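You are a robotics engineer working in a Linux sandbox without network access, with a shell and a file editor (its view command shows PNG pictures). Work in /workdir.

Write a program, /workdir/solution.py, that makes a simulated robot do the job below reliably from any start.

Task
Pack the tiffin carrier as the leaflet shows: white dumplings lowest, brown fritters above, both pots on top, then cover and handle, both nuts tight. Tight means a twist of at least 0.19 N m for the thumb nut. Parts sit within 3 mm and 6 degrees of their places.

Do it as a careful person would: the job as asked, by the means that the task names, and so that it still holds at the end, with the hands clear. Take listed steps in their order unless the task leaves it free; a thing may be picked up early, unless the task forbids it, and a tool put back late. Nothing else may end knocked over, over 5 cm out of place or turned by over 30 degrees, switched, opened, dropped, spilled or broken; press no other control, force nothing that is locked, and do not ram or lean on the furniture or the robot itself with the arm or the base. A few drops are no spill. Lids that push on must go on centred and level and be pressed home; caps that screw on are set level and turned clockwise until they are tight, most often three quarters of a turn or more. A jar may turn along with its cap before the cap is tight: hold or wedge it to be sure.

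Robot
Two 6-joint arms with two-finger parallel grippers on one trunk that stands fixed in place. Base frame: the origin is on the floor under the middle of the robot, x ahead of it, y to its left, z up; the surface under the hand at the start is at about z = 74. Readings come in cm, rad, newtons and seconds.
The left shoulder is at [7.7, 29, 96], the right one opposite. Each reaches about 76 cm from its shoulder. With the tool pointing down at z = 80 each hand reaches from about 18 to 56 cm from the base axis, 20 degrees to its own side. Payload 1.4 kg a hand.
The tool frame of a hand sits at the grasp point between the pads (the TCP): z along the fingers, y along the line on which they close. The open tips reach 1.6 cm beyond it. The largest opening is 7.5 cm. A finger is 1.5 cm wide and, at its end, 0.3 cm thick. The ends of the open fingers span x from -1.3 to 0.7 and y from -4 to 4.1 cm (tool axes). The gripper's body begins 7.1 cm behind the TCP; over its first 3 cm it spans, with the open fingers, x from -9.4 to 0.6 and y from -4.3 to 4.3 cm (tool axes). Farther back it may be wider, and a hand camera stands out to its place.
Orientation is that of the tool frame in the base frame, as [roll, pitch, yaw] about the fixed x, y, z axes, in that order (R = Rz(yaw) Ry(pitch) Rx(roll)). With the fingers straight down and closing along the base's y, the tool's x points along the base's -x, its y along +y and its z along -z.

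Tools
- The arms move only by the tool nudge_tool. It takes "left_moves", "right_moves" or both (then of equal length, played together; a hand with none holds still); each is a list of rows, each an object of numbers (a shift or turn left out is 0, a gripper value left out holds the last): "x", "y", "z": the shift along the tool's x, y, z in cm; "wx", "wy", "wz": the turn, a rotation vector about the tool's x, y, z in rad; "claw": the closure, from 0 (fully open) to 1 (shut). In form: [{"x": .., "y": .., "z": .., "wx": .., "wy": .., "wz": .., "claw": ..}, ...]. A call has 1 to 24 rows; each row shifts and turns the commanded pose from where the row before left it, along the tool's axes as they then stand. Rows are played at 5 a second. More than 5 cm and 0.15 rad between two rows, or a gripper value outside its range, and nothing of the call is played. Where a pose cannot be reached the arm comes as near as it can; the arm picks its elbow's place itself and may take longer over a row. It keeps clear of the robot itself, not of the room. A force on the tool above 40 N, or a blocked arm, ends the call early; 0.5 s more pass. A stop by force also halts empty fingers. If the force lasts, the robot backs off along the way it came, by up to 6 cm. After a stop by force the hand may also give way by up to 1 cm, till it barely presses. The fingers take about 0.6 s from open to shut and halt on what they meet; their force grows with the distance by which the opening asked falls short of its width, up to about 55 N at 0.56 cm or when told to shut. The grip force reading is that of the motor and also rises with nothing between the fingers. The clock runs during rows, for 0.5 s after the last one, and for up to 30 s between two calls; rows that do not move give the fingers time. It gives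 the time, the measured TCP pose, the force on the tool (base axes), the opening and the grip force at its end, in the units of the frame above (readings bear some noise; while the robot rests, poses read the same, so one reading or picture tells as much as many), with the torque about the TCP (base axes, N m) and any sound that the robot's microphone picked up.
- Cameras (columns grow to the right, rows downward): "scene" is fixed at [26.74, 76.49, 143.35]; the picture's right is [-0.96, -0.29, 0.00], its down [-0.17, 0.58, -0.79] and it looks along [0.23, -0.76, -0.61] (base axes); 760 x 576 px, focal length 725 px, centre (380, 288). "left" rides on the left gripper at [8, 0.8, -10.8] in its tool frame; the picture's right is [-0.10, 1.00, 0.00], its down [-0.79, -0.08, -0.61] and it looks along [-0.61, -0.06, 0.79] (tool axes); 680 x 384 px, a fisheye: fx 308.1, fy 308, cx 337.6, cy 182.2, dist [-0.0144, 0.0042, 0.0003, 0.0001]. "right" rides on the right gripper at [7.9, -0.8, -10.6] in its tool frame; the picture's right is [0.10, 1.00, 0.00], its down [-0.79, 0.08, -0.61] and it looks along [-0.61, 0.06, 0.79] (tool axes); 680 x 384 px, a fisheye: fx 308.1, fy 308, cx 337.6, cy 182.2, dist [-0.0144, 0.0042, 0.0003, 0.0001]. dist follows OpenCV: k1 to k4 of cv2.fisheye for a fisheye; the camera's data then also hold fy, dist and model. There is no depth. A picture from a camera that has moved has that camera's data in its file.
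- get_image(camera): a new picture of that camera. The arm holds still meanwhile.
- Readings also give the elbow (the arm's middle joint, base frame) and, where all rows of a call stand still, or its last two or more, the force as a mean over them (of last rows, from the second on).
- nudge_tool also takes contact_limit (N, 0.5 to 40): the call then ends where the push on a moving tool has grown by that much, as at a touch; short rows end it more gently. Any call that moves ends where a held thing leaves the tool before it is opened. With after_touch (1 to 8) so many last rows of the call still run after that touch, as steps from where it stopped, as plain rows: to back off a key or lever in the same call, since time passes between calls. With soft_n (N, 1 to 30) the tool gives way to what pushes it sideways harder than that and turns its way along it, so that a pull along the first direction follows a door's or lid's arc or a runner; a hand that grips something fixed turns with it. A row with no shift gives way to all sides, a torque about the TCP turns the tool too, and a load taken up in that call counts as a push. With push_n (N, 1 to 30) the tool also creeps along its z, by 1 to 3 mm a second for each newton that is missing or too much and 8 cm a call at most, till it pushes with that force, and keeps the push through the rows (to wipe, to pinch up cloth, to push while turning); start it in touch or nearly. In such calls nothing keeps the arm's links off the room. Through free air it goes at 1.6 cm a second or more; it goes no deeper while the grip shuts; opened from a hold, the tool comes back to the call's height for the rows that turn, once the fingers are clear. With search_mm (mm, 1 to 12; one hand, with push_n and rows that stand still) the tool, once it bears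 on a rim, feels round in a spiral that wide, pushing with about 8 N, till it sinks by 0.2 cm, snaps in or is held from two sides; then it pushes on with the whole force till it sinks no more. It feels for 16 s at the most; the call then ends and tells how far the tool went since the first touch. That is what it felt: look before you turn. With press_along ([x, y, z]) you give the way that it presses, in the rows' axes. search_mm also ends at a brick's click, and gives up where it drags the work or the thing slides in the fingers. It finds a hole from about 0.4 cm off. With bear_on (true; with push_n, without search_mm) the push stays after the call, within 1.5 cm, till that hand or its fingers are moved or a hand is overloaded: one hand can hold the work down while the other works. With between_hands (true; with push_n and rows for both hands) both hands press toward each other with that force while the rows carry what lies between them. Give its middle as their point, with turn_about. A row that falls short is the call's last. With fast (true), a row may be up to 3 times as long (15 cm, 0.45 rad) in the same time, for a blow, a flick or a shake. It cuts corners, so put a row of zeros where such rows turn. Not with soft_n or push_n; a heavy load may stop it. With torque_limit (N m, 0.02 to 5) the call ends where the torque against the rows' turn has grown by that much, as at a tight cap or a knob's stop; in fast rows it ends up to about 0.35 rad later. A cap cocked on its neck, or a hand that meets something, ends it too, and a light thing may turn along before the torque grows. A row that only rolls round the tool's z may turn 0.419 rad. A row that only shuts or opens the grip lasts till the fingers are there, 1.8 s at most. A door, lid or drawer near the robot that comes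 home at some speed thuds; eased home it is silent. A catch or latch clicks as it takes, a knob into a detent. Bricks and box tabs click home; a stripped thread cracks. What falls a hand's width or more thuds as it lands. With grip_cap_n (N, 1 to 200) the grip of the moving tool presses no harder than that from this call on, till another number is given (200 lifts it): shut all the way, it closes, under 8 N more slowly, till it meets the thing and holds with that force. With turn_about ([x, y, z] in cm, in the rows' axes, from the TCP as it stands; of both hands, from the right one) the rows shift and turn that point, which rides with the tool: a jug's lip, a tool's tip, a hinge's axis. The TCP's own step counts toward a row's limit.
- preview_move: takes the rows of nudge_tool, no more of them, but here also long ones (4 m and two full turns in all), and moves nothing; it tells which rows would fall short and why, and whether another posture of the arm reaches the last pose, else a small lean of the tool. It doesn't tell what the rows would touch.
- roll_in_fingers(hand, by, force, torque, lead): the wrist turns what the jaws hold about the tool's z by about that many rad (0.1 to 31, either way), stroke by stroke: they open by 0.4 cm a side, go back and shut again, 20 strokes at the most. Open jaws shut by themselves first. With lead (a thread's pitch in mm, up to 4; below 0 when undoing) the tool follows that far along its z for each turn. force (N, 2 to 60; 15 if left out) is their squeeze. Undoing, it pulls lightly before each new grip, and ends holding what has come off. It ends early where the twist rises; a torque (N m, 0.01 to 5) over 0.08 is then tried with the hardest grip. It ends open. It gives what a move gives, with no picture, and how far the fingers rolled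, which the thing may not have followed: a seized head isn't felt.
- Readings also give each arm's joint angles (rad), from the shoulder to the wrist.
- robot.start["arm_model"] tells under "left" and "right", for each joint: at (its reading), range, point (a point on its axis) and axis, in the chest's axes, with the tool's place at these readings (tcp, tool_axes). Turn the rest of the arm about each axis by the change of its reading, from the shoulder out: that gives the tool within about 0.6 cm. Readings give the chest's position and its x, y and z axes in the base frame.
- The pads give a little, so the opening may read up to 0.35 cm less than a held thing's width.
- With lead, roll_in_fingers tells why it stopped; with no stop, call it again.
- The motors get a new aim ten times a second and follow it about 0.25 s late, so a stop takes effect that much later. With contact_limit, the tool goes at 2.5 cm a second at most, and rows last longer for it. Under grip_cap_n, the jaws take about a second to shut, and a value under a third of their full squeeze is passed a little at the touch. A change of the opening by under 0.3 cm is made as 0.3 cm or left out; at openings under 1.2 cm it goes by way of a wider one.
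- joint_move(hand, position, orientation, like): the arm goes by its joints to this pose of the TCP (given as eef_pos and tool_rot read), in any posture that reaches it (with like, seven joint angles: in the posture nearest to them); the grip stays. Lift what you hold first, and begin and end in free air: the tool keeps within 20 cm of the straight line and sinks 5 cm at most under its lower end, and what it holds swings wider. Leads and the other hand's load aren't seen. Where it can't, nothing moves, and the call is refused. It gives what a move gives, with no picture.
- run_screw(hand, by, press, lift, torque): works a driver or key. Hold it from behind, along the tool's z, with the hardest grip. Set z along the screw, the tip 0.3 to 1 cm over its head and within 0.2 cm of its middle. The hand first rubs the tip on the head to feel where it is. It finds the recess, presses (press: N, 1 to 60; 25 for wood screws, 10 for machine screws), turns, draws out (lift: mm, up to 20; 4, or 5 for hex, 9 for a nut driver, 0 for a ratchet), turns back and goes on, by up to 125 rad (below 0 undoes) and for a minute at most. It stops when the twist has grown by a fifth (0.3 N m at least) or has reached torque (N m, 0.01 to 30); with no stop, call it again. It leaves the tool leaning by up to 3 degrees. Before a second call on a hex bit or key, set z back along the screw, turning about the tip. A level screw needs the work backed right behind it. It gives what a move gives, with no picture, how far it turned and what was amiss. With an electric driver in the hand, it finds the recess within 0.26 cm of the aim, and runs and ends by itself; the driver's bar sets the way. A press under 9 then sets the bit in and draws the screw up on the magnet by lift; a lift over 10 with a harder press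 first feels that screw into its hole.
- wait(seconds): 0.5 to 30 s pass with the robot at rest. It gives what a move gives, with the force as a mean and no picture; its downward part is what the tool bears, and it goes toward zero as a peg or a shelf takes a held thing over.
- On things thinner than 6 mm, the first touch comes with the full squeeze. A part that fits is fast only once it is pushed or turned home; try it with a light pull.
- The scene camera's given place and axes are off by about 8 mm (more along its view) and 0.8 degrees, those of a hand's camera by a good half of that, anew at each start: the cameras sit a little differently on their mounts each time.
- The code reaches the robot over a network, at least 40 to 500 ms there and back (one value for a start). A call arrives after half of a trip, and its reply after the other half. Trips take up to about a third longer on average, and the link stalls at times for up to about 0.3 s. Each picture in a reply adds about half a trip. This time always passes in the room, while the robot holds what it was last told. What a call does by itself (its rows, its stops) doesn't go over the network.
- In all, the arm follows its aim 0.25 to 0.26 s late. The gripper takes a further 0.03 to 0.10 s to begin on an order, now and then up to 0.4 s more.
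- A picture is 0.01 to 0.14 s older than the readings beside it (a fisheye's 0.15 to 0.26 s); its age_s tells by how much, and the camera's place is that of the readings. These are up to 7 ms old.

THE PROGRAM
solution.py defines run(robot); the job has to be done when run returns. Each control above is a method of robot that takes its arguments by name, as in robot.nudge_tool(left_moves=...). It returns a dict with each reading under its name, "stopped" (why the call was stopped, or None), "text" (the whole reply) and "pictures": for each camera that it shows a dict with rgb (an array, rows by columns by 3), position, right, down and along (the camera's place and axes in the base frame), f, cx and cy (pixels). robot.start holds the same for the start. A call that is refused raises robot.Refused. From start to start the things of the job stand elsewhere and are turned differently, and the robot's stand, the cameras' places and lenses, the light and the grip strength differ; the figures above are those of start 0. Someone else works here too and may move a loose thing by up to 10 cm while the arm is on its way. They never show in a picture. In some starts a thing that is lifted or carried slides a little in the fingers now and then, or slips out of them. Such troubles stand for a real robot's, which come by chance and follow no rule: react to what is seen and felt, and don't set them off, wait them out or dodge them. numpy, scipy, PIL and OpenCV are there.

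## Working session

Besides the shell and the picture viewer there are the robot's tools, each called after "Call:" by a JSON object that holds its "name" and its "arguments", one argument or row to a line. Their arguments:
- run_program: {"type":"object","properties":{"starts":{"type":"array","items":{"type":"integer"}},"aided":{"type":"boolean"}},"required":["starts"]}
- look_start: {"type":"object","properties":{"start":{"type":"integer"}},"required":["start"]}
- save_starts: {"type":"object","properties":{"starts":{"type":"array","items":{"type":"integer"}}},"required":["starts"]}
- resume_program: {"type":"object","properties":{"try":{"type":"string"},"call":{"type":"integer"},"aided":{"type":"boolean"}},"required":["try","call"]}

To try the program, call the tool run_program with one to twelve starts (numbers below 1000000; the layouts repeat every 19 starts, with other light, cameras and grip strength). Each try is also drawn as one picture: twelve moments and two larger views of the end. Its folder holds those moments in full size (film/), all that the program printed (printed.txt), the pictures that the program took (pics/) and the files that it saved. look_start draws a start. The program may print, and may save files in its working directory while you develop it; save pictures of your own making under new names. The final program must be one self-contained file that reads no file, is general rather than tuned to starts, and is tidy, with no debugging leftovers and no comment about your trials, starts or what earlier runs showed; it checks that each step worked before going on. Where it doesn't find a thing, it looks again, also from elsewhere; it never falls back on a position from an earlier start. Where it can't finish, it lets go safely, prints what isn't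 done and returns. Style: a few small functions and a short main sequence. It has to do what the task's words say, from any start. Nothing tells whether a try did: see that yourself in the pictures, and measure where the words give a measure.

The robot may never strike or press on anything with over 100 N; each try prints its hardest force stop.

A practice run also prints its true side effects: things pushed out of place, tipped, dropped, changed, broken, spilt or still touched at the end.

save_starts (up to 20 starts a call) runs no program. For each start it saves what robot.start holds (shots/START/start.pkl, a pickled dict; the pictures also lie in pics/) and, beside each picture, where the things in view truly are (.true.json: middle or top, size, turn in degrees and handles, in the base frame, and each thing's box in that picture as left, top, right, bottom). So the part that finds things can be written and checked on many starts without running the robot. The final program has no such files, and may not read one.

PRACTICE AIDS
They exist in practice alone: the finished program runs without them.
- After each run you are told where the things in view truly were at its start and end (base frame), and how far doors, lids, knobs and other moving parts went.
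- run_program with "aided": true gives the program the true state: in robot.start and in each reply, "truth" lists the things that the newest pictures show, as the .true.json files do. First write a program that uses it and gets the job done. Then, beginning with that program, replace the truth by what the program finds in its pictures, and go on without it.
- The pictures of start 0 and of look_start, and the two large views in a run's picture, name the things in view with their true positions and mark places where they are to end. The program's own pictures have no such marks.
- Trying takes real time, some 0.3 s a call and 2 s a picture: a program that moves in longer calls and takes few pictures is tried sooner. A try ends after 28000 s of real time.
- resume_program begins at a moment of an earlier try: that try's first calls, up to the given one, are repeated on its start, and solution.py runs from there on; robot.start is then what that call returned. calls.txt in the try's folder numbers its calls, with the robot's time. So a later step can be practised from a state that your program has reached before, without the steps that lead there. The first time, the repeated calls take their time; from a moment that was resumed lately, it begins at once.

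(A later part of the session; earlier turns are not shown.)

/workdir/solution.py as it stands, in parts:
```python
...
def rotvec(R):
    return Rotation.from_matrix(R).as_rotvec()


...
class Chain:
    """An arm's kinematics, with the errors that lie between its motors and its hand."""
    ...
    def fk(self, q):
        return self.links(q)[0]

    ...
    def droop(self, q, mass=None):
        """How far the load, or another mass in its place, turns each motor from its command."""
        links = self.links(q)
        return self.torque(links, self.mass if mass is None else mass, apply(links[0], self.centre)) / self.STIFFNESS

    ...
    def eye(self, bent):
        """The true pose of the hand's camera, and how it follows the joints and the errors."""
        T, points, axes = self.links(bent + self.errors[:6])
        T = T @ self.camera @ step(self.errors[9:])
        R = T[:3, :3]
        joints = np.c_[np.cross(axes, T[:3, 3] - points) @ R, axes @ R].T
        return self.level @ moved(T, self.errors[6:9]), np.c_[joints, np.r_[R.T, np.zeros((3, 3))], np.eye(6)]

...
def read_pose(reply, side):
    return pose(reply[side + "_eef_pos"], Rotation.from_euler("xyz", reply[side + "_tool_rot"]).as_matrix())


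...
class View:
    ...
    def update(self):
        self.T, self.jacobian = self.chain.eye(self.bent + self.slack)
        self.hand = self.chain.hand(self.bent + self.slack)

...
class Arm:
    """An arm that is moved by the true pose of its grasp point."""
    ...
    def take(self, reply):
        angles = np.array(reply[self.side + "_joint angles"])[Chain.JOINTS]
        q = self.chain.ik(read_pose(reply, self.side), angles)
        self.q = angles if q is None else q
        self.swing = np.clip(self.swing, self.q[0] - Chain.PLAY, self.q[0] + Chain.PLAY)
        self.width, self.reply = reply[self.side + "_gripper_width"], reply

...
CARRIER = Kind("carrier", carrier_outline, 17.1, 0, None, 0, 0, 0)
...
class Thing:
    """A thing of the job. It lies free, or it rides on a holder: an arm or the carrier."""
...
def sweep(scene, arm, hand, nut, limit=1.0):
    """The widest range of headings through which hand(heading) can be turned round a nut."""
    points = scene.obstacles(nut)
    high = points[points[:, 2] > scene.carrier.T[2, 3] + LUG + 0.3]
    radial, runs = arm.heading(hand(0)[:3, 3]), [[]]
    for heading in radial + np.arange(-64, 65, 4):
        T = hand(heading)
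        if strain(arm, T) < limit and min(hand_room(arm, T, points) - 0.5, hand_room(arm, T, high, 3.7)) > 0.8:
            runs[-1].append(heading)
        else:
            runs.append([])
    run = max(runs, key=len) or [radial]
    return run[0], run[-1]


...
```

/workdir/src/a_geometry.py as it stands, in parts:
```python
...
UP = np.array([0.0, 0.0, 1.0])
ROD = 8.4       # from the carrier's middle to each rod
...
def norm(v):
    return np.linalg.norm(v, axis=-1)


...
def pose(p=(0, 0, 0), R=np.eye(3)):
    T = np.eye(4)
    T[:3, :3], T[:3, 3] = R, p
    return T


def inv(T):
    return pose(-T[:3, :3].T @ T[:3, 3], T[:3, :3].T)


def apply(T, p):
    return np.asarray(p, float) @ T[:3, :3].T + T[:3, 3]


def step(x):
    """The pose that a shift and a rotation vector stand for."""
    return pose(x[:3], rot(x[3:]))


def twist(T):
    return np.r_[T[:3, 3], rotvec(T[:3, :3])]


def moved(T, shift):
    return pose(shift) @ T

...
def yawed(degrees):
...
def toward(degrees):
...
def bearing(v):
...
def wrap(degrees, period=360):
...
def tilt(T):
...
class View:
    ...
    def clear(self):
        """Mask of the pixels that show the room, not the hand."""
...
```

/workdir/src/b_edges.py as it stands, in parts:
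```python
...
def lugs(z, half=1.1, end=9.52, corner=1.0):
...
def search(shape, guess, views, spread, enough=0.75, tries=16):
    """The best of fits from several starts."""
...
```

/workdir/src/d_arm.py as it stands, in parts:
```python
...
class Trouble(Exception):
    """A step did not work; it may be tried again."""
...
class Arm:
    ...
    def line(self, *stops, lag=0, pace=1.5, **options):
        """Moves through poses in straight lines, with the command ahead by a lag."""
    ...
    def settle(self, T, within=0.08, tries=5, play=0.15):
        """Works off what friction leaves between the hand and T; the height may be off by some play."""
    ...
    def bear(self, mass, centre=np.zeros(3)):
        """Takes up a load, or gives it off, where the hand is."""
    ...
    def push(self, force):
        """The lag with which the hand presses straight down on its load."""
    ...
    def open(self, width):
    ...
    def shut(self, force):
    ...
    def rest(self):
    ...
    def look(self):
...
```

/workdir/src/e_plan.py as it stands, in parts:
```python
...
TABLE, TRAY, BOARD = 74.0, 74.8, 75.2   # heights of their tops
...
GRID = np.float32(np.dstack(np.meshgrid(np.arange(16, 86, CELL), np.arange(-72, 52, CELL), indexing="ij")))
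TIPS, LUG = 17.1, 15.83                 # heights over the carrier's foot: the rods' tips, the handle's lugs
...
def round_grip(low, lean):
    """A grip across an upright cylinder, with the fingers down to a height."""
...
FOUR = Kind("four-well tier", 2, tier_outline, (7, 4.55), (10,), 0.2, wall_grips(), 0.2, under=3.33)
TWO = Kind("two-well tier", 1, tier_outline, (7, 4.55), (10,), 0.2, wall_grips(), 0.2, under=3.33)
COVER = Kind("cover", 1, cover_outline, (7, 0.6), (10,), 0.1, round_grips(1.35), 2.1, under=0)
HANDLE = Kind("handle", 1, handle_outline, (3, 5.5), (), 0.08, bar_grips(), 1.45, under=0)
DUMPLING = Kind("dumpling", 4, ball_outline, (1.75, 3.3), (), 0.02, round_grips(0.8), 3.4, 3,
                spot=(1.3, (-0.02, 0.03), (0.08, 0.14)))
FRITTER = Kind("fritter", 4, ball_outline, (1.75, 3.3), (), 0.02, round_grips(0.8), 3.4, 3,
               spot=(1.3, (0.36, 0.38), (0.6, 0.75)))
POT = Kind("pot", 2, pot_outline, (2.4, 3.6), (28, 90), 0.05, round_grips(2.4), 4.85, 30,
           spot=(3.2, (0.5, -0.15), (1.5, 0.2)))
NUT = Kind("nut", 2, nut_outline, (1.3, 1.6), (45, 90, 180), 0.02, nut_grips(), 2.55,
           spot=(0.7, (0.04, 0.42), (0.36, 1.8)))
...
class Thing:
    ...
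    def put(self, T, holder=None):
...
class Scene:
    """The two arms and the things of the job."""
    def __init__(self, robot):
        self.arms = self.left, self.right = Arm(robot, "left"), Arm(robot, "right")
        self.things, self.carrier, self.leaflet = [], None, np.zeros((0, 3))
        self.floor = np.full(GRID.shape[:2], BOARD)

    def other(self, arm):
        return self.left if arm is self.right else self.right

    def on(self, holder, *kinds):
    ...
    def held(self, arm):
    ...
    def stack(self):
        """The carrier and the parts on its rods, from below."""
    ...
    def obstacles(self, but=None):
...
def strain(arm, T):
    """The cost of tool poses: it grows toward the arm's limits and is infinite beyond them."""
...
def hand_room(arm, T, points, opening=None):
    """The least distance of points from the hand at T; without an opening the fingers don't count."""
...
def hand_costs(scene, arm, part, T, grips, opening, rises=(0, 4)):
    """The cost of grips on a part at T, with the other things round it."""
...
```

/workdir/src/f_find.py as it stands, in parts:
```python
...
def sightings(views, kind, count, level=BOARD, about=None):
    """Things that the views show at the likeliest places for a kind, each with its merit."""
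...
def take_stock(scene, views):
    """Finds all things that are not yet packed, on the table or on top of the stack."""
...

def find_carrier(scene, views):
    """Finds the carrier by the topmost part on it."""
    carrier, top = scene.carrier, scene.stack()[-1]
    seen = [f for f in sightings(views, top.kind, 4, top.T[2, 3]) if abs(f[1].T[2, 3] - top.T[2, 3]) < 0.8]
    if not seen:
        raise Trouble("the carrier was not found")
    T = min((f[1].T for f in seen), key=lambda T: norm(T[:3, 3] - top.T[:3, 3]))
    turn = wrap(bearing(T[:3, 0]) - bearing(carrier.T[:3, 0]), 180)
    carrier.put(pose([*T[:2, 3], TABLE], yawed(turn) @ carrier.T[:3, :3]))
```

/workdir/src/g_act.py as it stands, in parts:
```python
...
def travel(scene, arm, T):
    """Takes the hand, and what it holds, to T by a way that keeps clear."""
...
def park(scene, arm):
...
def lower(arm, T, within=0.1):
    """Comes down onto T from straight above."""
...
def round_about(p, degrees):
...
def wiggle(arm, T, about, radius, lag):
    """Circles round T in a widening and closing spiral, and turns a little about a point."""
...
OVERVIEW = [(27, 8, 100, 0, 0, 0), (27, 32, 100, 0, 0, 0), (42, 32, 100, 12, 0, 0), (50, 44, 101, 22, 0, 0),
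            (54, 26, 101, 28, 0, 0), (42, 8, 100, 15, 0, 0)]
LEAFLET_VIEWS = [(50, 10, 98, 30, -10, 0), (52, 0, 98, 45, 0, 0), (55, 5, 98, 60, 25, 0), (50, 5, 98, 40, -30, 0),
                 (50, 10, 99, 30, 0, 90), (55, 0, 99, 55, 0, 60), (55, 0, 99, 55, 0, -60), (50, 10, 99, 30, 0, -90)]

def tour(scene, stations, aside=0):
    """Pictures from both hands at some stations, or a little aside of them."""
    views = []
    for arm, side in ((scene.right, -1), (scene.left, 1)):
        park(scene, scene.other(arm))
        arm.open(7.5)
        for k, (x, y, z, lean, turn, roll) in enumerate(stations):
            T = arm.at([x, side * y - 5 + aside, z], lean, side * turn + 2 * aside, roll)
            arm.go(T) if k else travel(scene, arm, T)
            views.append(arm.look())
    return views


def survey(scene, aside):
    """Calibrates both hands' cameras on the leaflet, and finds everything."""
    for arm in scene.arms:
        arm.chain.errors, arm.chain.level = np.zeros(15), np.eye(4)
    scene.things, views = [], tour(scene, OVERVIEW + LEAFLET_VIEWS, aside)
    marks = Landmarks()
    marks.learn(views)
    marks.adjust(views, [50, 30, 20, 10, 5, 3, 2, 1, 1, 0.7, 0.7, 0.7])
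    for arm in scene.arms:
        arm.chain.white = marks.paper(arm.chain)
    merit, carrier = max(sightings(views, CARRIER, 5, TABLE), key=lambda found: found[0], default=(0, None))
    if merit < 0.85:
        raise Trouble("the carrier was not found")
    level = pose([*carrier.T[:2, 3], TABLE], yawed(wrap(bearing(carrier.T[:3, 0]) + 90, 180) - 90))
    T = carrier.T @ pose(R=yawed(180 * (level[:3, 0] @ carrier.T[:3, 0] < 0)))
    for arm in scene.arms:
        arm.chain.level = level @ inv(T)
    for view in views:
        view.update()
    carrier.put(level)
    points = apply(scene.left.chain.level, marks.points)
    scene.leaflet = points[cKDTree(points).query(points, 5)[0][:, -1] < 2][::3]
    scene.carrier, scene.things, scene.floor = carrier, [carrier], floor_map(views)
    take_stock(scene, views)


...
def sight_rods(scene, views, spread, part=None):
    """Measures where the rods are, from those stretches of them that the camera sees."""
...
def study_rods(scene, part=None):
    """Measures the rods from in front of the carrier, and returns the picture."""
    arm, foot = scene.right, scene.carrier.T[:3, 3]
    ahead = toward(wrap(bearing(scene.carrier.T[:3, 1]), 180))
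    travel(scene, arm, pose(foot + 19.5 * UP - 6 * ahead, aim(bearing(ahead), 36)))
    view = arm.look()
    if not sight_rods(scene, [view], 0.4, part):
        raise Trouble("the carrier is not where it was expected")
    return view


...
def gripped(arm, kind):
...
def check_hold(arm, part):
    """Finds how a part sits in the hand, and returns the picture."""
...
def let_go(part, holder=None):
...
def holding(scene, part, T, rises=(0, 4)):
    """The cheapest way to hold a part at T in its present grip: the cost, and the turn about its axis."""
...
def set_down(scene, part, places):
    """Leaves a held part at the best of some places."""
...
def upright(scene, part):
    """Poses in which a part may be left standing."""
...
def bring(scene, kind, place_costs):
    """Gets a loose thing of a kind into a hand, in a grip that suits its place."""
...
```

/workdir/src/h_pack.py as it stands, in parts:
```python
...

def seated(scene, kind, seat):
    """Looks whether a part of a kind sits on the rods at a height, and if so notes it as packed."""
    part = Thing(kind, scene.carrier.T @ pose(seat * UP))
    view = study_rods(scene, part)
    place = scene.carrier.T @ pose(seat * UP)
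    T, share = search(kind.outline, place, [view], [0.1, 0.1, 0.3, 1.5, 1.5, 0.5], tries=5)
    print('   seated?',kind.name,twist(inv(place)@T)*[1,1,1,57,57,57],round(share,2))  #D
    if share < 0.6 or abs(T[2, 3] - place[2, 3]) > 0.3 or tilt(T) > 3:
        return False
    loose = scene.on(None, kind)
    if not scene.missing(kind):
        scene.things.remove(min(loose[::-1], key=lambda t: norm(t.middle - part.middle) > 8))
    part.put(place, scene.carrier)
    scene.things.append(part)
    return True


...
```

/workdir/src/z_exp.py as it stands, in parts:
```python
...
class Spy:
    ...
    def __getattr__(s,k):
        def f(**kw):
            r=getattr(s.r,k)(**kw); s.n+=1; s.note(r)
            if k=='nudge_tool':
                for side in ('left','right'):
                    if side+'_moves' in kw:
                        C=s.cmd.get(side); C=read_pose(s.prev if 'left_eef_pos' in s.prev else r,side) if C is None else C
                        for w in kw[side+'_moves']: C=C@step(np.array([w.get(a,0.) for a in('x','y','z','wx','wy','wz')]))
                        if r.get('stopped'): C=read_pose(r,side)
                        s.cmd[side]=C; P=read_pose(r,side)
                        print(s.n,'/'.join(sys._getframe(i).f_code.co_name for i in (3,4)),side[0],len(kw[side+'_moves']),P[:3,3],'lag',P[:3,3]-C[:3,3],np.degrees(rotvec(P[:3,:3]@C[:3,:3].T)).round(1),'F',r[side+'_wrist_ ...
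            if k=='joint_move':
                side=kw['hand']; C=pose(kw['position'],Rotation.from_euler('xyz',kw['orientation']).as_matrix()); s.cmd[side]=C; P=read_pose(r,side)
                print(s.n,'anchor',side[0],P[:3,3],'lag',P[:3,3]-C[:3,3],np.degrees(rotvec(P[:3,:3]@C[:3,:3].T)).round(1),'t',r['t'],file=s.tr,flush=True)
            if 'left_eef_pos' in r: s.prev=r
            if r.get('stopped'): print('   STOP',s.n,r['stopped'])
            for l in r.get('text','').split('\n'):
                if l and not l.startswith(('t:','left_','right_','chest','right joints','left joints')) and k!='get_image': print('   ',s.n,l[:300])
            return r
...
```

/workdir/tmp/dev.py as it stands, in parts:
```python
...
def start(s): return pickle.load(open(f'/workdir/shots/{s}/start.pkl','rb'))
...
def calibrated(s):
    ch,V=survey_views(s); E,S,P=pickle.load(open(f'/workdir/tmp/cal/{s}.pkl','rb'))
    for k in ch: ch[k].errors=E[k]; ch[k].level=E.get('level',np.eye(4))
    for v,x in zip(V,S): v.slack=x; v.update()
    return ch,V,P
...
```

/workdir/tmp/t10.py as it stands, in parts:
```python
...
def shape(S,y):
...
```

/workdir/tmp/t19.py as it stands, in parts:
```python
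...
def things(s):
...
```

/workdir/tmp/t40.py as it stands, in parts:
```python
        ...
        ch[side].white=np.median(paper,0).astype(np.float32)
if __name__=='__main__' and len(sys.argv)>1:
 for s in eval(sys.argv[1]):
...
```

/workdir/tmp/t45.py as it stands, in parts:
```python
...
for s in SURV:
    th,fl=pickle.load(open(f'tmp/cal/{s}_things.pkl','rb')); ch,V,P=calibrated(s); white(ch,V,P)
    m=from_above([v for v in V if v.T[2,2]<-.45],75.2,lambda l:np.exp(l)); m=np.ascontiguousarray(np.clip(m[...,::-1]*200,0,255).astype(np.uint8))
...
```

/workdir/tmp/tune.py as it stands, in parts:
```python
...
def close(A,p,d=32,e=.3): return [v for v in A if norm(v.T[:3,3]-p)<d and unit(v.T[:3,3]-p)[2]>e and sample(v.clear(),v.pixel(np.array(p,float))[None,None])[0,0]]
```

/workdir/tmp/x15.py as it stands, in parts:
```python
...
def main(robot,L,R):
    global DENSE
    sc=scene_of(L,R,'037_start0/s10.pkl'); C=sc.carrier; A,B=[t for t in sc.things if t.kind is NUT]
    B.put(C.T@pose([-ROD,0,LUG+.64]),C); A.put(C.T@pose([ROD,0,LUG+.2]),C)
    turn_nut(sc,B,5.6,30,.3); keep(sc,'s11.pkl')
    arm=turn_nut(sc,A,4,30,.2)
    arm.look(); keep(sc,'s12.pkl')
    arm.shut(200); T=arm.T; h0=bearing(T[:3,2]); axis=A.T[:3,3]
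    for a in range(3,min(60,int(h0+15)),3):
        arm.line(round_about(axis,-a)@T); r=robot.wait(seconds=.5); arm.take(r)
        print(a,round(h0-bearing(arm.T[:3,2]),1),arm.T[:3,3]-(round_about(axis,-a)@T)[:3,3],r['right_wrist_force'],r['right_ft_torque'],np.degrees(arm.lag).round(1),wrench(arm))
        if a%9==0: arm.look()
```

```bash
cd /workdir && cat > src/i_nuts.py <<'EOF'


# ---------------------------------------------------------------- the nuts

TWIST = 0.3     # N m asked of the wrist for a tight nut, with a margin for the joints' friction
JAWS = 3.7      # the opening between two strokes


def sweep(scene, arm, hand, nut, limit=1.0):
    """The widest range of headings through which hand(heading) can be turned round a nut."""
    points = scene.obstacles(nut)
    high = points[points[:, 2] > scene.carrier.T[2, 3] + LUG + 0.3]
    radial, runs = arm.heading(hand(0)[:3, 3]), [[]]
    for heading in radial + np.arange(-64, 65, 4):
        T = hand(heading)
        if strain(arm, T) < limit and min(hand_room(arm, T, points) - 0.5, hand_room(arm, T, high, JAWS)) > 0.8:
            runs[-1].append(heading)
        else:
            runs.append([])
    run = max(runs, key=len) or [radial]
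    return run[0], run[-1]


def start_nut(scene, nut, x):
    """Slides a held nut onto the tip of the rod at x."""
    arm, carrier = nut.holder, scene.carrier

    def hand(height):
        return pose(apply(carrier.T, [x, 0, TIPS + height]), yawed(heading - bearing(nut.local[2, :3] * 0 + inv(nut.local)[:3, 2]))) @ inv(nut.local)

    def height():
        print('   nut at',(apply(inv(carrier.T), nut.T[:3, 3])-[x,0,TIPS]).round(2),'lag',np.degrees(arm.lag).round(1))  #D
        return nut.T[2, 3] - carrier.T[2, 3] - TIPS

    tip = carrier.T @ pose([x, 0, TIPS])
    heading = bearing((tip @ holding(scene, nut, tip, (0, 2))[1] @ inv(nut.local))[:3, 2])
    travel(scene, arm, moved(hand(2), -2 * toward(heading)))
    for attempt in range(4):
        arm.line(hand(1.2))
        arm.settle(hand(0.9), 0.2, 2, 0.3)
        if not sight_rods(scene, [check_hold(arm, nut)], 0.15):
            raise Trouble("the carrier is not where it was expected")
        arm.line(hand(0.4), lag=arm.lag)
        arm.settle(hand(0.25), 0.06, 6, 0.1)
        height()  #D
        arm.line(hand(-0.3), lag=arm.lag + arm.push(1), pace=0.2)
        for radius in (0.12, 0.25):
            if height() > -0.45:
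                wiggle(arm, hand(-0.5), nut.T[:3, 3], radius, arm.push(1))
        if height() < -0.4:
            check_hold(arm, nut)
            if norm(nut.T[:2, 3] - apply(carrier.T, [x, 0, 0])[:2]) < 0.45 and height() < -0.3 and tilt(nut.T) < 12:
                let_go(nut)
                return nut.put(carrier.T @ pose([x, 0, TIPS - 0.6]), carrier)
    raise Trouble("the nut does not go onto its rod")


def place_nut(scene, x):
    """Puts a nut on the rod at x."""
    def place_costs(arm, part):
        cost = hand_costs(scene, arm, part, scene.carrier.T @ pose([x, 0, TIPS - 0.6]), NUT.grips, JAWS, (0, 2))
        lean = np.degrees(np.arctan2(-NUT.grips[..., 2, 0], -NUT.grips[..., 2, 2]))
        return np.where(abs(lean - 48) < 22, cost + abs(lean - 50) / 40, np.inf)    # so that the camera sees the rod

    if not nut_at(scene, x):
        start_nut(scene, bring(scene, NUT, place_costs), x)


def nut_at(scene, x):
    return next((nut for nut in scene.on(scene.carrier, NUT) if nut.local[0, 3] * x > 0), None)


def twist_once(arm, axis, degrees):
    """Turns the gripped nut clockwise and lets go of it; tells whether it took the full twist."""
    grip, tight = arm.T, False
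    axis[:2] -= grip[:2, 1] * (grip[:3, 1] @ (axis + UP - grip[:3, 3]))
    try:
        arm.line(*[round_about(axis, -a) @ grip for a in np.linspace(0, degrees, 9)[1:]], lag=arm.push(0.5), torque_limit=TWIST)
    except Trouble as stop:
        if "torque" not in str(stop):
            raise
        tight = True
    planes = np.array([grip[:3, 1], arm.T[:3, 1]])
    turned = wrap(bearing(grip[:3, 2]) - bearing(arm.T[:3, 2]))
    r=arm.reply; print('   stroke',arm.robot.n,axis,round(turned,1),tight,'F',r[arm.side+'_wrist_force'],'M',r[arm.side+'_ft_torque'],'g',r[arm.side+'_finger_force'],arm.width,np.degrees(arm.lag).round(1))  #D
    if turned > 30:     # the axis lies in the fingers' middle plane, both before and after
        axis[:2] += 0.7 * np.linalg.solve(planes[:, :2], (planes * ([grip[:3, 3], arm.T[:3, 3]] - axis - UP)).sum(1))
    arm.open(JAWS)
    return turned, tight


def turn_nut(scene, nut, turns):
    """Turns a nut clockwise, stroke by stroke, till it is tight. Returns the degrees turned, at most so many turns."""
    carrier = scene.carrier
    axis = np.r_[nut.T[:2, 3], carrier.T[2, 3] + LUG]

    def hand(heading, lean):
        return pose(axis, yawed(heading)) @ pose([0.2, 0, 0]) @ round_grip(0.7, lean)

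    options = [(arm, lean, *sweep(scene, arm, lambda heading: hand(heading, lean), nut, 0.7))
               for arm in scene.arms for lean in range(40, 73, 8)]
    arm, lean, low, high = max(options, key=lambda option: option[3] - option[2])
    print('   strokes',arm.side,lean,low,high)  #D
    if high - low < 20:
        raise Trouble("the nut is out of reach")
    travel(scene, arm, moved(hand(high, lean), 3 * UP))
    arm.open(JAWS)
    T, share = search(nut_outline, nut.T, [arm.look()], [0.3, 0.3, 0.3, 0.5, 0.5, 0.1])
    print('   nut seen',T[:3,3]-axis,round(share,2))  #D
    if share > 0.45:
        axis[:2] = T[:2, 3]
    lower(arm, hand(high, lean))
    total, stops = 0, 0
    while total < 360 * turns and stops < 2:
        if total:
            arm.line(*[hand(heading, lean) for heading in np.linspace(bearing(arm.T[:3, 2]), high, 9)[1:]])
            arm.settle(hand(high, lean), 0.25, 2, 0.1)
        arm.shut(40)
        if not gripped(arm, NUT):
            scene.things.remove(nut)
            raise Trouble("the nut is not on its rod")
        turned, tight = twist_once(arm, axis, high - low)
        total, stops = total + max(turned, 1), (stops + 1 if turned < 25 else 1) * tight
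    arm.line(moved(arm.T, 3.5 * UP))
    carrier.put(moved(carrier.T, np.r_[axis[:2] - nut.T[:2, 3], 0] / 2))
    return total, stops


def fasten(scene):
    """Puts both nuts on, runs them down, and tightens them in turn till neither turns any more."""
    for x in (ROD, -ROD):
        place_nut(scene, x)
    firm = 0
    for visit in range(10):
        study_rods(scene)
        nut = nut_at(scene, ROD * (-1) ** (visit + 1))
        gap = nut.local[2, 3] - LUG
        total, tight = turn_nut(scene, nut, 5.4 if gap > 0.3 and visit == 0 else 9)
        nut.put(scene.carrier.T @ pose([nut.local[0, 3], 0, LUG + (not tight) * 0.2]), scene.carrier)
        firm = firm + 1 if tight and total < 50 else int(bool(tight))
        print('  visit',visit,round(total),tight,firm)  #D
        if firm >= 3:
            return
    raise Trouble("the nuts do not get tight")
EOF
python3 - <<'EOF'
import re
p='/workdir/src/i_nuts.py'; s=open(p).read()
s=s.replace("""        return pose(apply(carrier.T, [x, 0, TIPS + height]), yawed(heading - bearing(nut.local[2, :3] * 0 + inv(nut.local)[:3, 2]))) @ inv(nut.local)
""","""        grip = inv(nut.local)
        return pose(apply(carrier.T, [x, 0, TIPS + height]), yawed(heading - bearing(grip[:3, 2]))) @ grip
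""")
open(p,'w').write(s)
p='/workdir/src/f_find.py'; s=open(p).read()
old=s[s.index('def find_carrier'):]
new='''def find_carrier(scene, views):
    """Finds the carrier again by the topmost part on it."""
    carrier, top = scene.carrier, scene.stack()[-1]
    seen = [thing.T for _, thing in sightings(views, top.kind, 4, top.T[2, 3])]
    T = min((T for T in seen if abs(T[2, 3] - top.T[2, 3]) < 0.8), key=lambda T: norm(T[:3, 3] - top.T[:3, 3]), default=None)
    if T is not None and norm(T[:3, 3] - top.T[:3, 3]) < 12.5:
        turn = wrap(bearing(T[:3, 0]) - bearing(carrier.T[:3, 0]), 180)
        carrier.put(pose([*T[:2, 3], TABLE], yawed(turn) @ carrier.T[:3, :3]))
'''
open(p,'w').write(s.replace(old,new))
EOF
cat > src/m_main.py <<'EOF'


# ---------------------------------------------------------------- the job

STEPS = [("finding the parts", survey),
         ("the lowest tier", stack, FOUR, 0.8), ("the dumplings", fill, DUMPLING),
         ("the middle tier", stack, FOUR, 5.4), ("the fritters", fill, FRITTER),
         ("the top tier", stack, TWO, 10.0), ("the pots", fill, POT),
         ("the cover", stack, COVER, 14.65), ("the handle", stack, HANDLE, 15.37), ("the nuts", fasten)]


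def free_hands(scene):
    """Sets down what the hands hold, and lifts them clear."""
    for arm in sorted(scene.arms, key=lambda arm: bool(scene.held(arm))):
        arm.rest()
        part = scene.held(arm)
        if not part:
            arm.bear(0)
            arm.open(min(arm.width + 1.2, 7.5))
            arm.line(moved(arm.T, np.clip(97 - arm.T[2, 3], 0, 4.5) * UP))
        elif gripped(arm, part.kind) and not threaded(scene, part):
            arm.line(moved(arm.T, 2 * UP))
            set_down(scene, part, upright(scene, part))
        else:
            let_go(part)


def recover(scene, attempt):
    """Frees the hands and looks for everything anew, each time from somewhat different places."""
    free_hands(scene)
    scene.aside = (0, 0, 4, -4)[attempt % 4] if scene.carrier else (0, 5, -5)[attempt % 3]
    if scene.carrier:
        views = tour(scene, OVERVIEW)
        find_carrier(scene, views)
        take_stock(scene, views)


def persist(scene, name, action, *details):
    """Tries a step until it has worked; tells whether it has."""
    for attempt in range(8):
        try:
            if attempt:
                recover(scene, attempt)
            action(scene, *details)
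            return True
        except scene.troubles as trouble:
            print(f"Trouble with {name}: {trouble}.")
    return False


def withdraw(scene):
    free_hands(scene)
    for arm in scene.arms:
        park(scene, arm)


def run(robot):
    scene, steps = Scene(robot), list(STEPS)
    while steps and persist(scene, *steps[0]):
        checkpoint(scene, len(STEPS) - len(steps) + 1)  #D
        steps.pop(0)
    persist(scene, "taking the hands away", withdraw)
    print("Not done: " + ", ".join(step[0] for step in steps) + "." if steps else "The carrier is packed.")
EOF
python3 - <<'EOF'
p='/workdir/src/e_plan.py'; s=open(p).read()
s=s.replace("""        self.floor = np.full(GRID.shape[:2], BOARD)
""","""        self.floor = np.full(GRID.shape[:2], BOARD)
        self.aside = 0      # how far aside of their usual places the hands look about
        self.troubles = Trouble, robot.Refused
""")
open(p,'w').write(s)
p='/workdir/src/g_act.py'; s=open(p).read()
s=s.replace('''def tour(scene, stations, aside=0):
    """Pictures from both hands at some stations, or a little aside of them."""
    views = []
''','''def tour(scene, stations):
    """Pictures from both hands at some stations."""
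    views, aside = [], scene.aside
''').replace("def survey(scene, aside):","def survey(scene):").replace("scene.things, views = [], tour(scene, OVERVIEW + LEAFLET_VIEWS, aside)","scene.things, views = [], tour(scene, OVERVIEW + LEAFLET_VIEWS)")
open(p,'w').write(s)
p='/workdir/src/h_pack.py'; s=open(p).read()
s=s.replace('''def seated(scene, kind, seat):''','''def threaded(scene, part):
    """Whether a part has the rods through its lugs."""
    x, y, z = apply(inv(scene.carrier.T), part.T[:3, 3])
    return part.kind.lugged and np.hypot(x, y) < 1.5 and z + part.kind.under < TIPS - 0.8


def seated(scene, kind, seat):''')
open(p,'w').write(s)
EOF
ls runs/041_start0/pics | head; ls runs/041_start0/pics | wc -l; head -5 runs/041_start0/calls.txt; cat runs/041_start0/printed.txt | head; ls runs/042_start2/pics | head -4; cat runs/042_start2/pics/$(ls runs/042_start2/pics | grep json | sed -n 5p)
```

```text
562_left.json
562_left.png
585_left.json
585_left.png
609_left.json
609_left.png
633_left.json
633_left.png
656_left.json
656_left.png
24
1 2.9 s nudge_tool
2 7.0 s nudge_tool
3 7.1 s get_image
4 8.2 s nudge_tool
5 9.4 s nudge_tool
000_left.json
000_left.png
000_right.json
000_right.png
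{"position": [21.32, -18.65, 110.59], "right": [-0.6997, 0.7143, 0.0007], "down": [0.5563, 0.5442, 0.628], "along": [0.4482, 0.4399, -0.7782], "f": 308.1, "cx": 337.6, "cy": 182.2, "fy": 308.0, "dist": [-0.0144, 0.0042, 0.0003, 0.0001], "model": "fisheye", "age_s": 0.178}
```

```bash
cd /workdir && cp src/z_exp.py old/z_exp_042.py && cp tmp/lib.py old/lib_042.py && cat > src/z_exp.py <<'EOF'


import pickle, sys, os, time, traceback
np.set_printoptions(precision=2,suppress=True,linewidth=200)
RESUME=None; PROBE=None; LAST=99
class Spy:
    def __init__(s,robot,n=0): s.r=robot; s.start=robot.start; s.Refused=robot.Refused; s.n=n; s.cmd={}; s.prev=robot.start; s.tr=open('trace.txt','w'); s.last=[]; s.t=0
    def __getattr__(s,k):
        def f(**kw):
            try: r=getattr(s.r,k)(**kw)
            except s.Refused as e: s.n+=1; print('   REFUSED',s.n,k,str(e)[:200]); raise
            s.n+=1; s.last=r.get('truth') or []; s.t=r.get('t',s.t)
            if k=='nudge_tool':
                for side in ('left','right'):
                    if side+'_moves' in kw:
                        C=s.cmd.get(side); C=read_pose(s.prev if 'left_eef_pos' in s.prev else r,side) if C is None else C
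                        for w in kw[side+'_moves']: C=C@step(np.array([w.get(a,0.) for a in('x','y','z','wx','wy','wz')]))
                        if r.get('stopped'): C=read_pose(r,side)
                        s.cmd[side]=C; P=read_pose(r,side)
                        print(s.n,r['t'],'/'.join(sys._getframe(i).f_code.co_name for i in (2,3,4)),side[0],len(kw[side+'_moves']),P[:3,3],'lag',P[:3,3]-C[:3,3],np.degrees(rotvec(P[:3,:3]@C[:3,:3].T)).round(1),'F',r[side+'_wrist_force'],'M',r[side+'_ft_torque'],'w',r[side+'_gripper_width'],r[side+'_finger_force'],file=s.tr,flush=True)
            if k=='joint_move':
                side=kw['hand']; C=pose(kw['position'],Rotation.from_euler('xyz',kw['orientation']).as_matrix()); s.cmd[side]=C; P=read_pose(r,side)
                print(s.n,r['t'],'anchor',side[0],P[:3,3],'lag',P[:3,3]-C[:3,3],np.degrees(rotvec(P[:3,:3]@C[:3,:3].T)).round(1),file=s.tr,flush=True)
            if 'left_eef_pos' in r: s.prev=r
            for l in r.get('text','').split('\n'):
                if l and not l.startswith(('t:','left_','right_','chest','right joints','left joints')) and k!='get_image': print('   TEXT',s.n,l[:260])
            return r
        return f
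_look=Arm.look
def look(A):
    v=_look(A); tag=sys._getframe(1).f_code.co_name; R=A.robot
    with open('views.pkl','ab') as f: pickle.dump(dict(n=R.n,side=A.side,bent=v.bent,opening=v.opening,chain=dict(A.chain.__dict__),tag=tag,truth=R.last,things=[(t.kind.name,t.T) for t in SC[0].things]),f)
    if tag!='tour': print('snap',R.n,R.t,tag,A.side[0],A.T[:3,3].round(1),A.width,*[f"{t['name'][:4]}{t['name'][-2:]}{t['centre']}y{t['yaw']:.0f}t{t['tilt']}".replace(' ','') for t in R.last if norm(np.array(t['centre'])-A.T[:3,3])<11 and not (tag in('study_rods','turn_nut') and t['name'][:4] in('rice','unni','chut'))])
    return v
Arm.look=look; SC=[]
KINDS={k.name:k for k in (CARRIER,FOUR,TWO,COVER,HANDLE,DUMPLING,FRITTER,POT,NUT)}
def dump(scene):
    T=scene.things; code=lambda h: None if h is None else h.side if isinstance(h,Arm) else T.index(h)
    return dict(things=[(t.kind.name,t.local,code(t.holder)) for t in T],floor=scene.floor,leaflet=scene.leaflet,
                arms=[dict(side=A.side,aimed=A.aimed,swing=A.swing,q=A.q,width=A.width,chain=dict(A.chain.__dict__)) for A in scene.arms])
def load(D,robot):
    sc=_Scene.__new__(_Scene); arms=[]
    for d in D['arms']:
        A=Arm.__new__(Arm); A.__dict__.update(d); A.chain=Chain.__new__(Chain); A.chain.__dict__.update(d['chain']); A.robot=robot; arms.append(A)
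    sc.arms=sc.left,sc.right=tuple(arms); sc.floor,sc.leaflet,sc.aside,sc.troubles=D['floor'],D['leaflet'],0,(Trouble,robot.Refused)
    sc.things=[Thing(KINDS[n],T) for n,T,h in D['things']]
    for t,(n,T,h) in zip(sc.things,D['things']): t.holder=None if h is None else getattr(sc,h) if isinstance(h,str) else sc.things[h]
    sc.carrier=[t for t in sc.things if t.kind is CARRIER][0]; return sc
def checkpoint(scene,k):
    R=scene.left.robot; R.wait(seconds=.5); k+=DONE[0]
    pickle.dump(dump(scene)|dict(n=R.n,k=k),open(f'ck{k}.pkl','wb')); print(f'==== step {k} done, call {R.n} t {R.t} cpu {time.process_time():.0f} wall {time.time()-T0:.0f}')
    if k==1: print('things',[(t.kind.name[:5],t.T[:3,3].round(1).tolist(),round(tilt(t.T))) for t in scene.things])
_Scene=Scene; _run=run; DONE=[0]; _persist=persist
def persist(scene,name,action,*d):
    def act(*a):
        try: action(*a)
        except Trouble as e: print('   from','/'.join(f.name for f in traceback.extract_tb(e.__traceback__)[1:]),'call',scene.left.robot.n); raise
    return _persist(scene,name,act,*d)
def run(robot):
    global Scene,T0
    so=sys.stdout; sys.stdout=open('out.txt','w',buffering=1); T0=time.time()
    try:
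        if RESUME:
            D=pickle.load(open('/workdir/runs/'+RESUME,'rb')); spy=Spy(robot,D['n']); sc=load(D,spy); DONE[0]=D['k']
            for A in sc.arms: A.take(robot.start); spy.cmd[A.side]=A.chain.fk(A.aimed)
        else: spy=Spy(robot); sc=_Scene(spy)
        STEPS[:]=STEPS[DONE[0]:LAST]+([('probe',PROBE)] if PROBE else [])
        SC.append(sc); Scene=lambda r:sc; _run(spy)
    except Exception: traceback.print_exc(file=sys.stdout)
    sys.stdout.close(); sys.stdout=so
    L=open('out.txt').read().split('\n'); print(sum(l.startswith('Trouble') for l in L),'troubles;',L[-2][:150])
EOF
cat > tmp/mk.sh <<'EOF'
#!/bin/bash
cd /workdir; cat src/[a-y]_*.py src/z_exp.py ${1:+tmp/$1.py} > solution.py; python3 -m py_compile solution.py; rm -rf __pycache__; python3 -m pyflakes solution.py 2>/dev/null | head
EOF
cat > tmp/fake.py <<'EOF'
# planner test without physics or vision
exec(open('/workdir/tmp/dev.py').read())
import traceback
class Fake:
    class Refused(Exception): pass
    def __init__(s,st): s.start=st; s.n=0; s.rows=0
WORST=[9,'']
def fake_play(A,angles,pace,**o):
    A.robot.n+=1
    A.q=angles[-1]+A.chain.droop(angles[-1]); A.swing=A.q[0]; A.aimed=angles[-1]
    if 'torque_limit' in o:
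        nut=min(SC.on(SC.carrier,NUT),key=lambda t:norm(t.T[:3,3]-A.T[:3,3])); nut.n=getattr(nut,'n',0)+1
        if nut.n>3: raise Trouble('torque')
Arm.play=fake_play; Arm.anchor=lambda A:None; Arm.rest=lambda A:None
def _open(A,w): A.width=w
def _shut(A,f):
    t=min(SC.things,key=lambda t:norm(t.cloud-A.T[:3,3]).min()+3*(t.holder is SC.carrier and t.kind is not NUT)+3*(t is SC.carrier)); A.width=t.kind.width
Arm.open=_open; Arm.shut=_shut; Arm.look=lambda A:None
Arm.settle=lambda A,T,*a,**k:A.line(T)
_push=Arm.push; Arm.push=lambda A,f:0
refit=lambda *a,**k:None
def check_hold(arm,part): pass
sight_rods=lambda *a,**k:True
def size_up(kind,guess,views): return EX[0].T,1
EX=[0]; _examine=examine
def examine(scene,part): EX[0]=part; _examine(scene,part)
def search(shape,guess,views,spread,**k):
    if shape is nut_outline: return guess,1
    return guess,float(any(t.kind.outline is shape and norm(t.T[:3,3]-guess[:3,3])<.5 for t in SC.things))
checkpoint=lambda sc,k:print('== step',k,'cpu',round(time.process_time()-T0),'calls',sc.left.robot.n)
KINDS={k.name:k for k in (CARRIER,FOUR,TWO,COVER,HANDLE,DUMPLING,FRITTER,POT,NUT)}
def fake_scene(s):
    global SC
    st=start(s); SC=sc=Scene(Fake(st))
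    if os.path.exists(f'tmp/cal/{s}.pkl'):
        E,S,P=pickle.load(open(f'/workdir/tmp/cal/{s}.pkl','rb'))
        for A in sc.arms: A.chain.errors=E[A.side]; A.chain.level=E.get('level',np.eye(4))
        sc.leaflet=P[cKDTree(P).query(P,5)[0][:,-1]<2][::3]
    th,sc.floor=pickle.load(open(f'tmp/cal/{s}_things.pkl','rb'))
    sc.things=[Thing(KINDS[n],T) for n,T in th]; sc.carrier=c=sc.things[0]
    c.put(pose([*c.T[:2,3],TABLE],yawed(wrap(bearing(c.T[:3,0])+90,180)-90)))
    return sc
if __name__=='__main__' and len(sys.argv)>1:
  for s in eval(sys.argv[1]):
    print('######## layout',s); T0=time.process_time(); sc=fake_scene(s)
    for k,(name,action,*d) in enumerate(STEPS[1:]):
        try: action(sc,*d); checkpoint(sc,name)
        except Trouble as e:
            print('TROUBLE',name,e,'/'.join(f.name for f in traceback.extract_tb(e.__traceback__)[1:])); break
EOF
time python3 tmp/fake.py [0] 2>&1 | grep -v "holes\|in well\|stroke \|nut at" | cut -c1-220
```

```text
######## layout 0
   seated? four-well tier [0. 0. 0. 0. 0. 0.] 0.0
  bring four-well tier [45.21 24.42 75.2 ] right 1.8 (np.int64(13), np.int64(5)) [array([0.1, inf]), array([0.6, 0.4])] None
   seated? four-well tier [0. 0. 0. 0. 0. 0.] 1.0
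== step the lowest tier cpu 1 calls 30
  bring dumpling [ 47.55 -19.25  74.78] right 1.2 (np.int64(7), np.int64(9)) [array([0.6, inf]), array([0.2, 0.7])] None
   nest 0.7 0.05
  bring dumpling [ 50.48 -13.24  74.78] right 1.3 (np.int64(8), np.int64(8)) [array([0.5, inf]), array([0.2, 0.9])] None
   nest 0.9 0.05
  bring dumpling [47.58 -6.44 74.76] right 3.0 (np.int64(2), np.int64(6)) [array([0.3, 5.1]), array([0.2, 2.7])] None
   nest 1.5 0.8
  bring dumpling [49.7   1.89 74.76] right 1.8 (np.int64(5), np.int64(5)) [array([0.2, inf]), array([0.2, 1.6])] None
   nest 1.5 0.05
== step the dumplings cpu 3 calls 110
   seated? four-well tier [0. 0. 0. 0. 0. 0.] 0.0
  bring four-well tier [68.87 28.18 75.11] left inf (np.int64(0), np.int64(0)) [array([0.6, inf]), array([inf, 0.5])] 1.2
   seated? four-well tier [0. 0. 0. 0. 0. 0.] 1.0
== step the middle tier cpu 3 calls 151
  bring fritter [ 38.57 -18.44  74.73] right 1.5 (np.int64(14), np.int64(9)) [array([0.4, inf]), array([0.1, 0.8])] None
   nest 0.8 0.05
  bring fritter [ 41.18 -12.83  74.76] right 1.5 (np.int64(12), np.int64(9)) [array([0.3, inf]), array([0.2, 0.9])] None
   nest 0.9 0.05
  bring fritter [41.17 -6.42 74.71] right 3.3 (np.int64(5), np.int64(7)) [array([0.2, 5.2]), array([0.1, 3. ])] None
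   nest 1.2 1.2
  bring fritter [38.61  1.39 74.69] right 2.1 (np.int64(11), np.int64(5)) [array([0.1, inf]), array([0.1, 1.9])] None
   nest 1.8 0.05
== step the fritters cpu 6 calls 233
   seated? two-well tier [0. 0. 0. 0. 0. 0.] 0.0
  bring two-well tier [ 65.94 -50.72  75.1 ] right 0.9 (np.int64(8), np.int64(5)) [array([inf, inf]), array([0.4, 0.5])] None
   seated? two-well tier [0. 0. 0. 0. 0. 0.] 1.0
== step the top tier cpu 7 calls 260
  bring pot [57.1   6.11 74.72] right 1.9 (np.int64(71), np.int64(10)) [array([0.4, inf]), array([0.5, 1.3])] None
   nest 1.3 0.05
  bring pot [67.81  9.26 74.93] left inf (np.int64(0), np.int64(0)) [array([0.6, inf]), array([inf, 1.7])] None
   shift left 2.3 1.0 (np.int64(68), np.int64(10)) [43.  -1.5 74.8] 0
  bring pot [43.   -1.5  74.85] right 2.1 (np.int64(17), np.int64(10)) [array([0.1, inf]), array([0.1, 1.7])] None
   nest 1.6 0.05
== step the pots cpu 9 calls 328
   seated? cover [0. 0. 0. 0. 0. 0.] 0.0
  bring cover [ 41.68 -45.47  74.91] right 1.3 (np.int64(55), np.int64(8)) [array([inf, inf]), array([0.1, 0.9])] None
   seated? cover [0. 0. 0. 0. 0. 0.] 1.0
== step the cover cpu 9 calls 355
   seated? handle [0. 0. 0. 0. 0. 0.] 0.0
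  bring handle [ 58.97 -30.42  75.12] right 1.9 (np.int64(63), np.int64(8)) [array([inf, inf]), array([0.2, 1. ])] None
   seated? handle [0. 0. 0. 0. 0. 0.] 1.0
== step the handle cpu 10 calls 382
   examine nut [42.6   9.07 75.17] 5 -147 1
  bring nut [42.6   9.07 75.17] right 1.2 (np.int64(5), np.int64(56)) [array([0.2, inf]), array([0.2, 0.7])] None
   examine nut [46.78 10.13 75.15] 2 63 1
  bring nut [46.78 10.13 75.15] right 1.3 (np.int64(8), np.int64(57)) [array([0.1, 1.1]), array([0.3, 0.9])] None
   strokes left 72 -69.56013830406798 14.439861695932027
   nut seen [0.   0.   0.67] 1
  visit 0 2016 1 1
   strokes right 64 -13.091561327458566 62.908438672541436
   nut seen [0.   0.   0.67] 1
  visit 1 3268 1 1
   strokes left 72 -69.59845111140976 14.401548888590234
   nut seen [0. 0. 0.] 1
  visit 2 3276 1 1
   strokes right 64 -13.10967231195367 62.89032768804633
   nut seen [0. 0. 0.] 1
  visit 3 3268 1 1
   strokes left 72 -69.64902873339005 14.350971266609953
   nut seen [0. 0. 0.] 1
  visit 4 3276 1 1
   strokes right 64 -13.127703686869827 62.87229631313017
   nut seen [0. 0. 0.] 1
  visit 5 3268 1 1
   strokes left 72 -69.69906434950877 14.300935650491219
   nut seen [0. 0. 0.] 1
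  visit 6 3276 1 1
   strokes right 64 -13.145659499158876 62.854340500841126
   nut seen [0. 0. 0.] 1
  visit 7 3268 1 1
   strokes left 72 -69.74858763834202 14.251412361657987
   nut seen [0. 0. 0.] 1
  visit 8 3276 1 1
   strokes right 64 -13.16354346681858 62.83645653318142
   nut seen [0. 0. 0.] 1
  visit 9 3268 1 1
TROUBLE the nuts the nuts do not get tight fasten
real	0m27.507s
user	0m27.196s
sys	0m0.417s
```

```bash
cd /workdir && python3 - <<'EOF'
p='tmp/fake.py'; s=open(p).read()
s=s.replace("""    A.q=angles[-1]+A.chain.droop(angles[-1]); A.swing=A.q[0]; A.aimed=angles[-1]
    if 'torque""","""    if 'torque""").replace("""raise Trouble('torque')
""","""raise Trouble('torque')
    A.q=angles[-1]+A.chain.droop(angles[-1]); A.swing=A.q[0]; A.aimed=angles[-1]
""")
open(p,'w').write(s)
EOF
(python3 tmp/fake.py [2,3,5,6,8,11] > tmp/o1.txt 2>&1 &  python3 tmp/fake.py [12,13,14,16,18] > tmp/o2.txt 2>&1; wait); cat tmp/o1.txt tmp/o2.txt | grep "layout\|TROUBLE\|shift\|spare\|Error\|line \|step the nuts\|strokes" | sed 's/np.int64//g' | cut -c1-200 | uniq
```

```text
######## layout 2
   travel spare -0.1 1 right [36.28 -8.26 81.13] [53.04  5.63 83.76]
   travel spare -0.1 1 right [53.04  5.63 85.32] [ 24.  -43.5 100. ]
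   travel spare -0.0 1 left [48.47  5.84 90.01] [ 24.   43.5 100. ]
   strokes left 56 -86.31656858114974 21.683431418850258
   strokes right 48 -18.762892990448954 89.23710700955104
   strokes left 56 -86.31856281580664 21.68143718419336
   strokes right 48 -18.763756701761718 89.23624329823828
== step the nuts cpu 27 calls 485
######## layout 3
   travel spare -0.1 1 right [ 31.18 -26.27  81.24] [ 52.68 -11.29  83.86]
   travel spare -0.8 1 right [ 32.79 -17.58  81.25] [ 52.54 -16.1   83.86]
   travel spare -0.1 1 left [ 23.53 -29.61  80.45] [ 52.09 -11.2   88.21]
   travel spare -0.0 2 right [ 52.54 -16.1   90.01] [ 23.28 -11.04  83.16]
   strokes left 56 -90.73465645040528 17.265343549594725
   strokes right 48 -21.621959836723704 74.3780401632763
   strokes left 56 -90.73784887539303 17.262151124606973
   strokes right 48 -21.622700686068775 74.37729931393123
== step the nuts cpu 22 calls 479
######## layout 5
TROUBLE the pots the pot is out of reach fill/bring/shift
######## layout 6
   shift left 2.6 1.0 ((68), (10)) [46.  -1.5 74.8] 0
   shift right 1.3 0.5 ((18), (42)) [ 44.5 -13.5  74.8] 0
   strokes left 72 -75.04520798958444 20.95479201041556
   strokes right 72 -17.71014367204175 66.28985632795825
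   strokes left 72 -75.04884475800232 20.95115524199768
   strokes right 72 -17.711727945820456 66.28827205417954
== step the nuts cpu 14 calls 549
######## layout 8
   travel spare -0.0 1 right [66.37 -8.56 89.77] [ 42.15 -26.47  82.22]
   travel spare -0.2 2 right [ 43.43 -27.37  80.98] [ 66.59 -13.21  88.21]
TROUBLE the top tier the two-well tier is out of reach stack/bring/shift
######## layout 11
   travel spare -0.1 1 right [ 67.45 -12.73  89.77] [ 42.82 -18.86  82.18]
   travel spare -0.2 2 right [ 43.61 -17.5   80.94] [ 67.46 -17.39  88.21]
TROUBLE the top tier the two-well tier is out of reach stack/bring/shift
######## layout 12
   travel spare -0.1 2 right [ 50.34 -18.58  81.12] [ 67.56 -14.88  83.72]
   travel spare -0.3 1 right [ 67.29 -10.21  89.83] [ 43.3  -20.82  82.42]
   travel spare -0.3 2 right [ 44.15 -19.61  81.07] [ 67.5  -14.88  88.27]
   shift right 1.3 1.2 ((10), (7)) [49.  19.5 75.2] 0
   strokes left 72 -62.35246570095045 1.6475342990495534
   strokes right 64 -19.3293743398425 60.6706256601575
   strokes left 72 -62.354565045342824 1.6454349546571727
   strokes right 64 -19.3303952042059 60.6696047957941
== step the nuts cpu 16 calls 514
######## layout 13
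   travel spare -0.0 2 right [ 30.99 -14.26  81.05] [56.39 -4.8  88.4 ]
   shift left 3.1 4.1 ((32), (15)) [34.98 -0.89 76.09] 90
   strokes left 64 -87.03505630156062 20.964943698439377
   strokes right 48 -19.04926697896775 80.95073302103225
   strokes left 64 -87.03744233847121 20.96255766152879
   strokes right 48 -19.050583666142426 80.94941633385757
== step the nuts cpu 20 calls 504
######## layout 14
   travel spare -0.4 2 right [ 37.01 -16.08  81.18] [ 54.71 -14.34  83.84]
   travel spare -0.1 2 right [ 30.67 -22.32  81.05] [55.14 -9.63 88.45]
   travel spare -0.3 2 right [ 30.81 -16.31  81.09] [ 54.71 -14.34  88.49]
   travel spare -0.1 2 right [ 54.71 -14.34  90.04] [ 30.72 -10.05  82.95]
   travel spare -0.0 2 right [53.67  8.73 82.97] [ 52.19 -15.52  94.56]
   strokes left 64 -87.55877962355191 16.441220376448094
   strokes right 40 -23.808026911682543 76.19197308831745
   strokes left 64 -87.56118577644722 16.438814223552782
   strokes right 40 -23.808648671753293 76.19135132824671
== step the nuts cpu 21 calls 484
######## layout 16
   travel spare -0.1 1 right [ 59.65 -10.16  85.32] [ 24.  -43.5 100. ]
   travel spare -0.1 1 right [59.32 -5.47 89.92] [ 34.83 -15.1   82.52]
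   travel spare -0.2 2 right [ 35.27 -13.9   81.01] [ 59.64 -10.16  88.38]
TROUBLE the nuts the nut is out of reach fasten/place_nut/bring/shift
######## layout 18
   travel spare -1.7 1 right [ 39.95 -14.7   81.11] [ 55.24 -10.95  83.82]
   travel spare -0.2 2 right [ 55.25 -10.95  85.38] [36.61 -9.97 82.75]
   travel spare -0.2 1 right [ 30.14 -23.3   81.07] [56.21 -6.42 88.43]
   travel spare -0.6 2 right [ 31.63 -16.21  81.05] [ 55.32 -11.03  88.44]
   strokes left 72 -83.70330424225605 12.296695757743944
   strokes right 48 -31.4254597503153 80.5745402496847
   strokes left 72 -83.70560308402507 12.294396915974925
   strokes right 48 -31.42631256339921 80.57368743660079
== step the nuts cpu 21 calls 478
```

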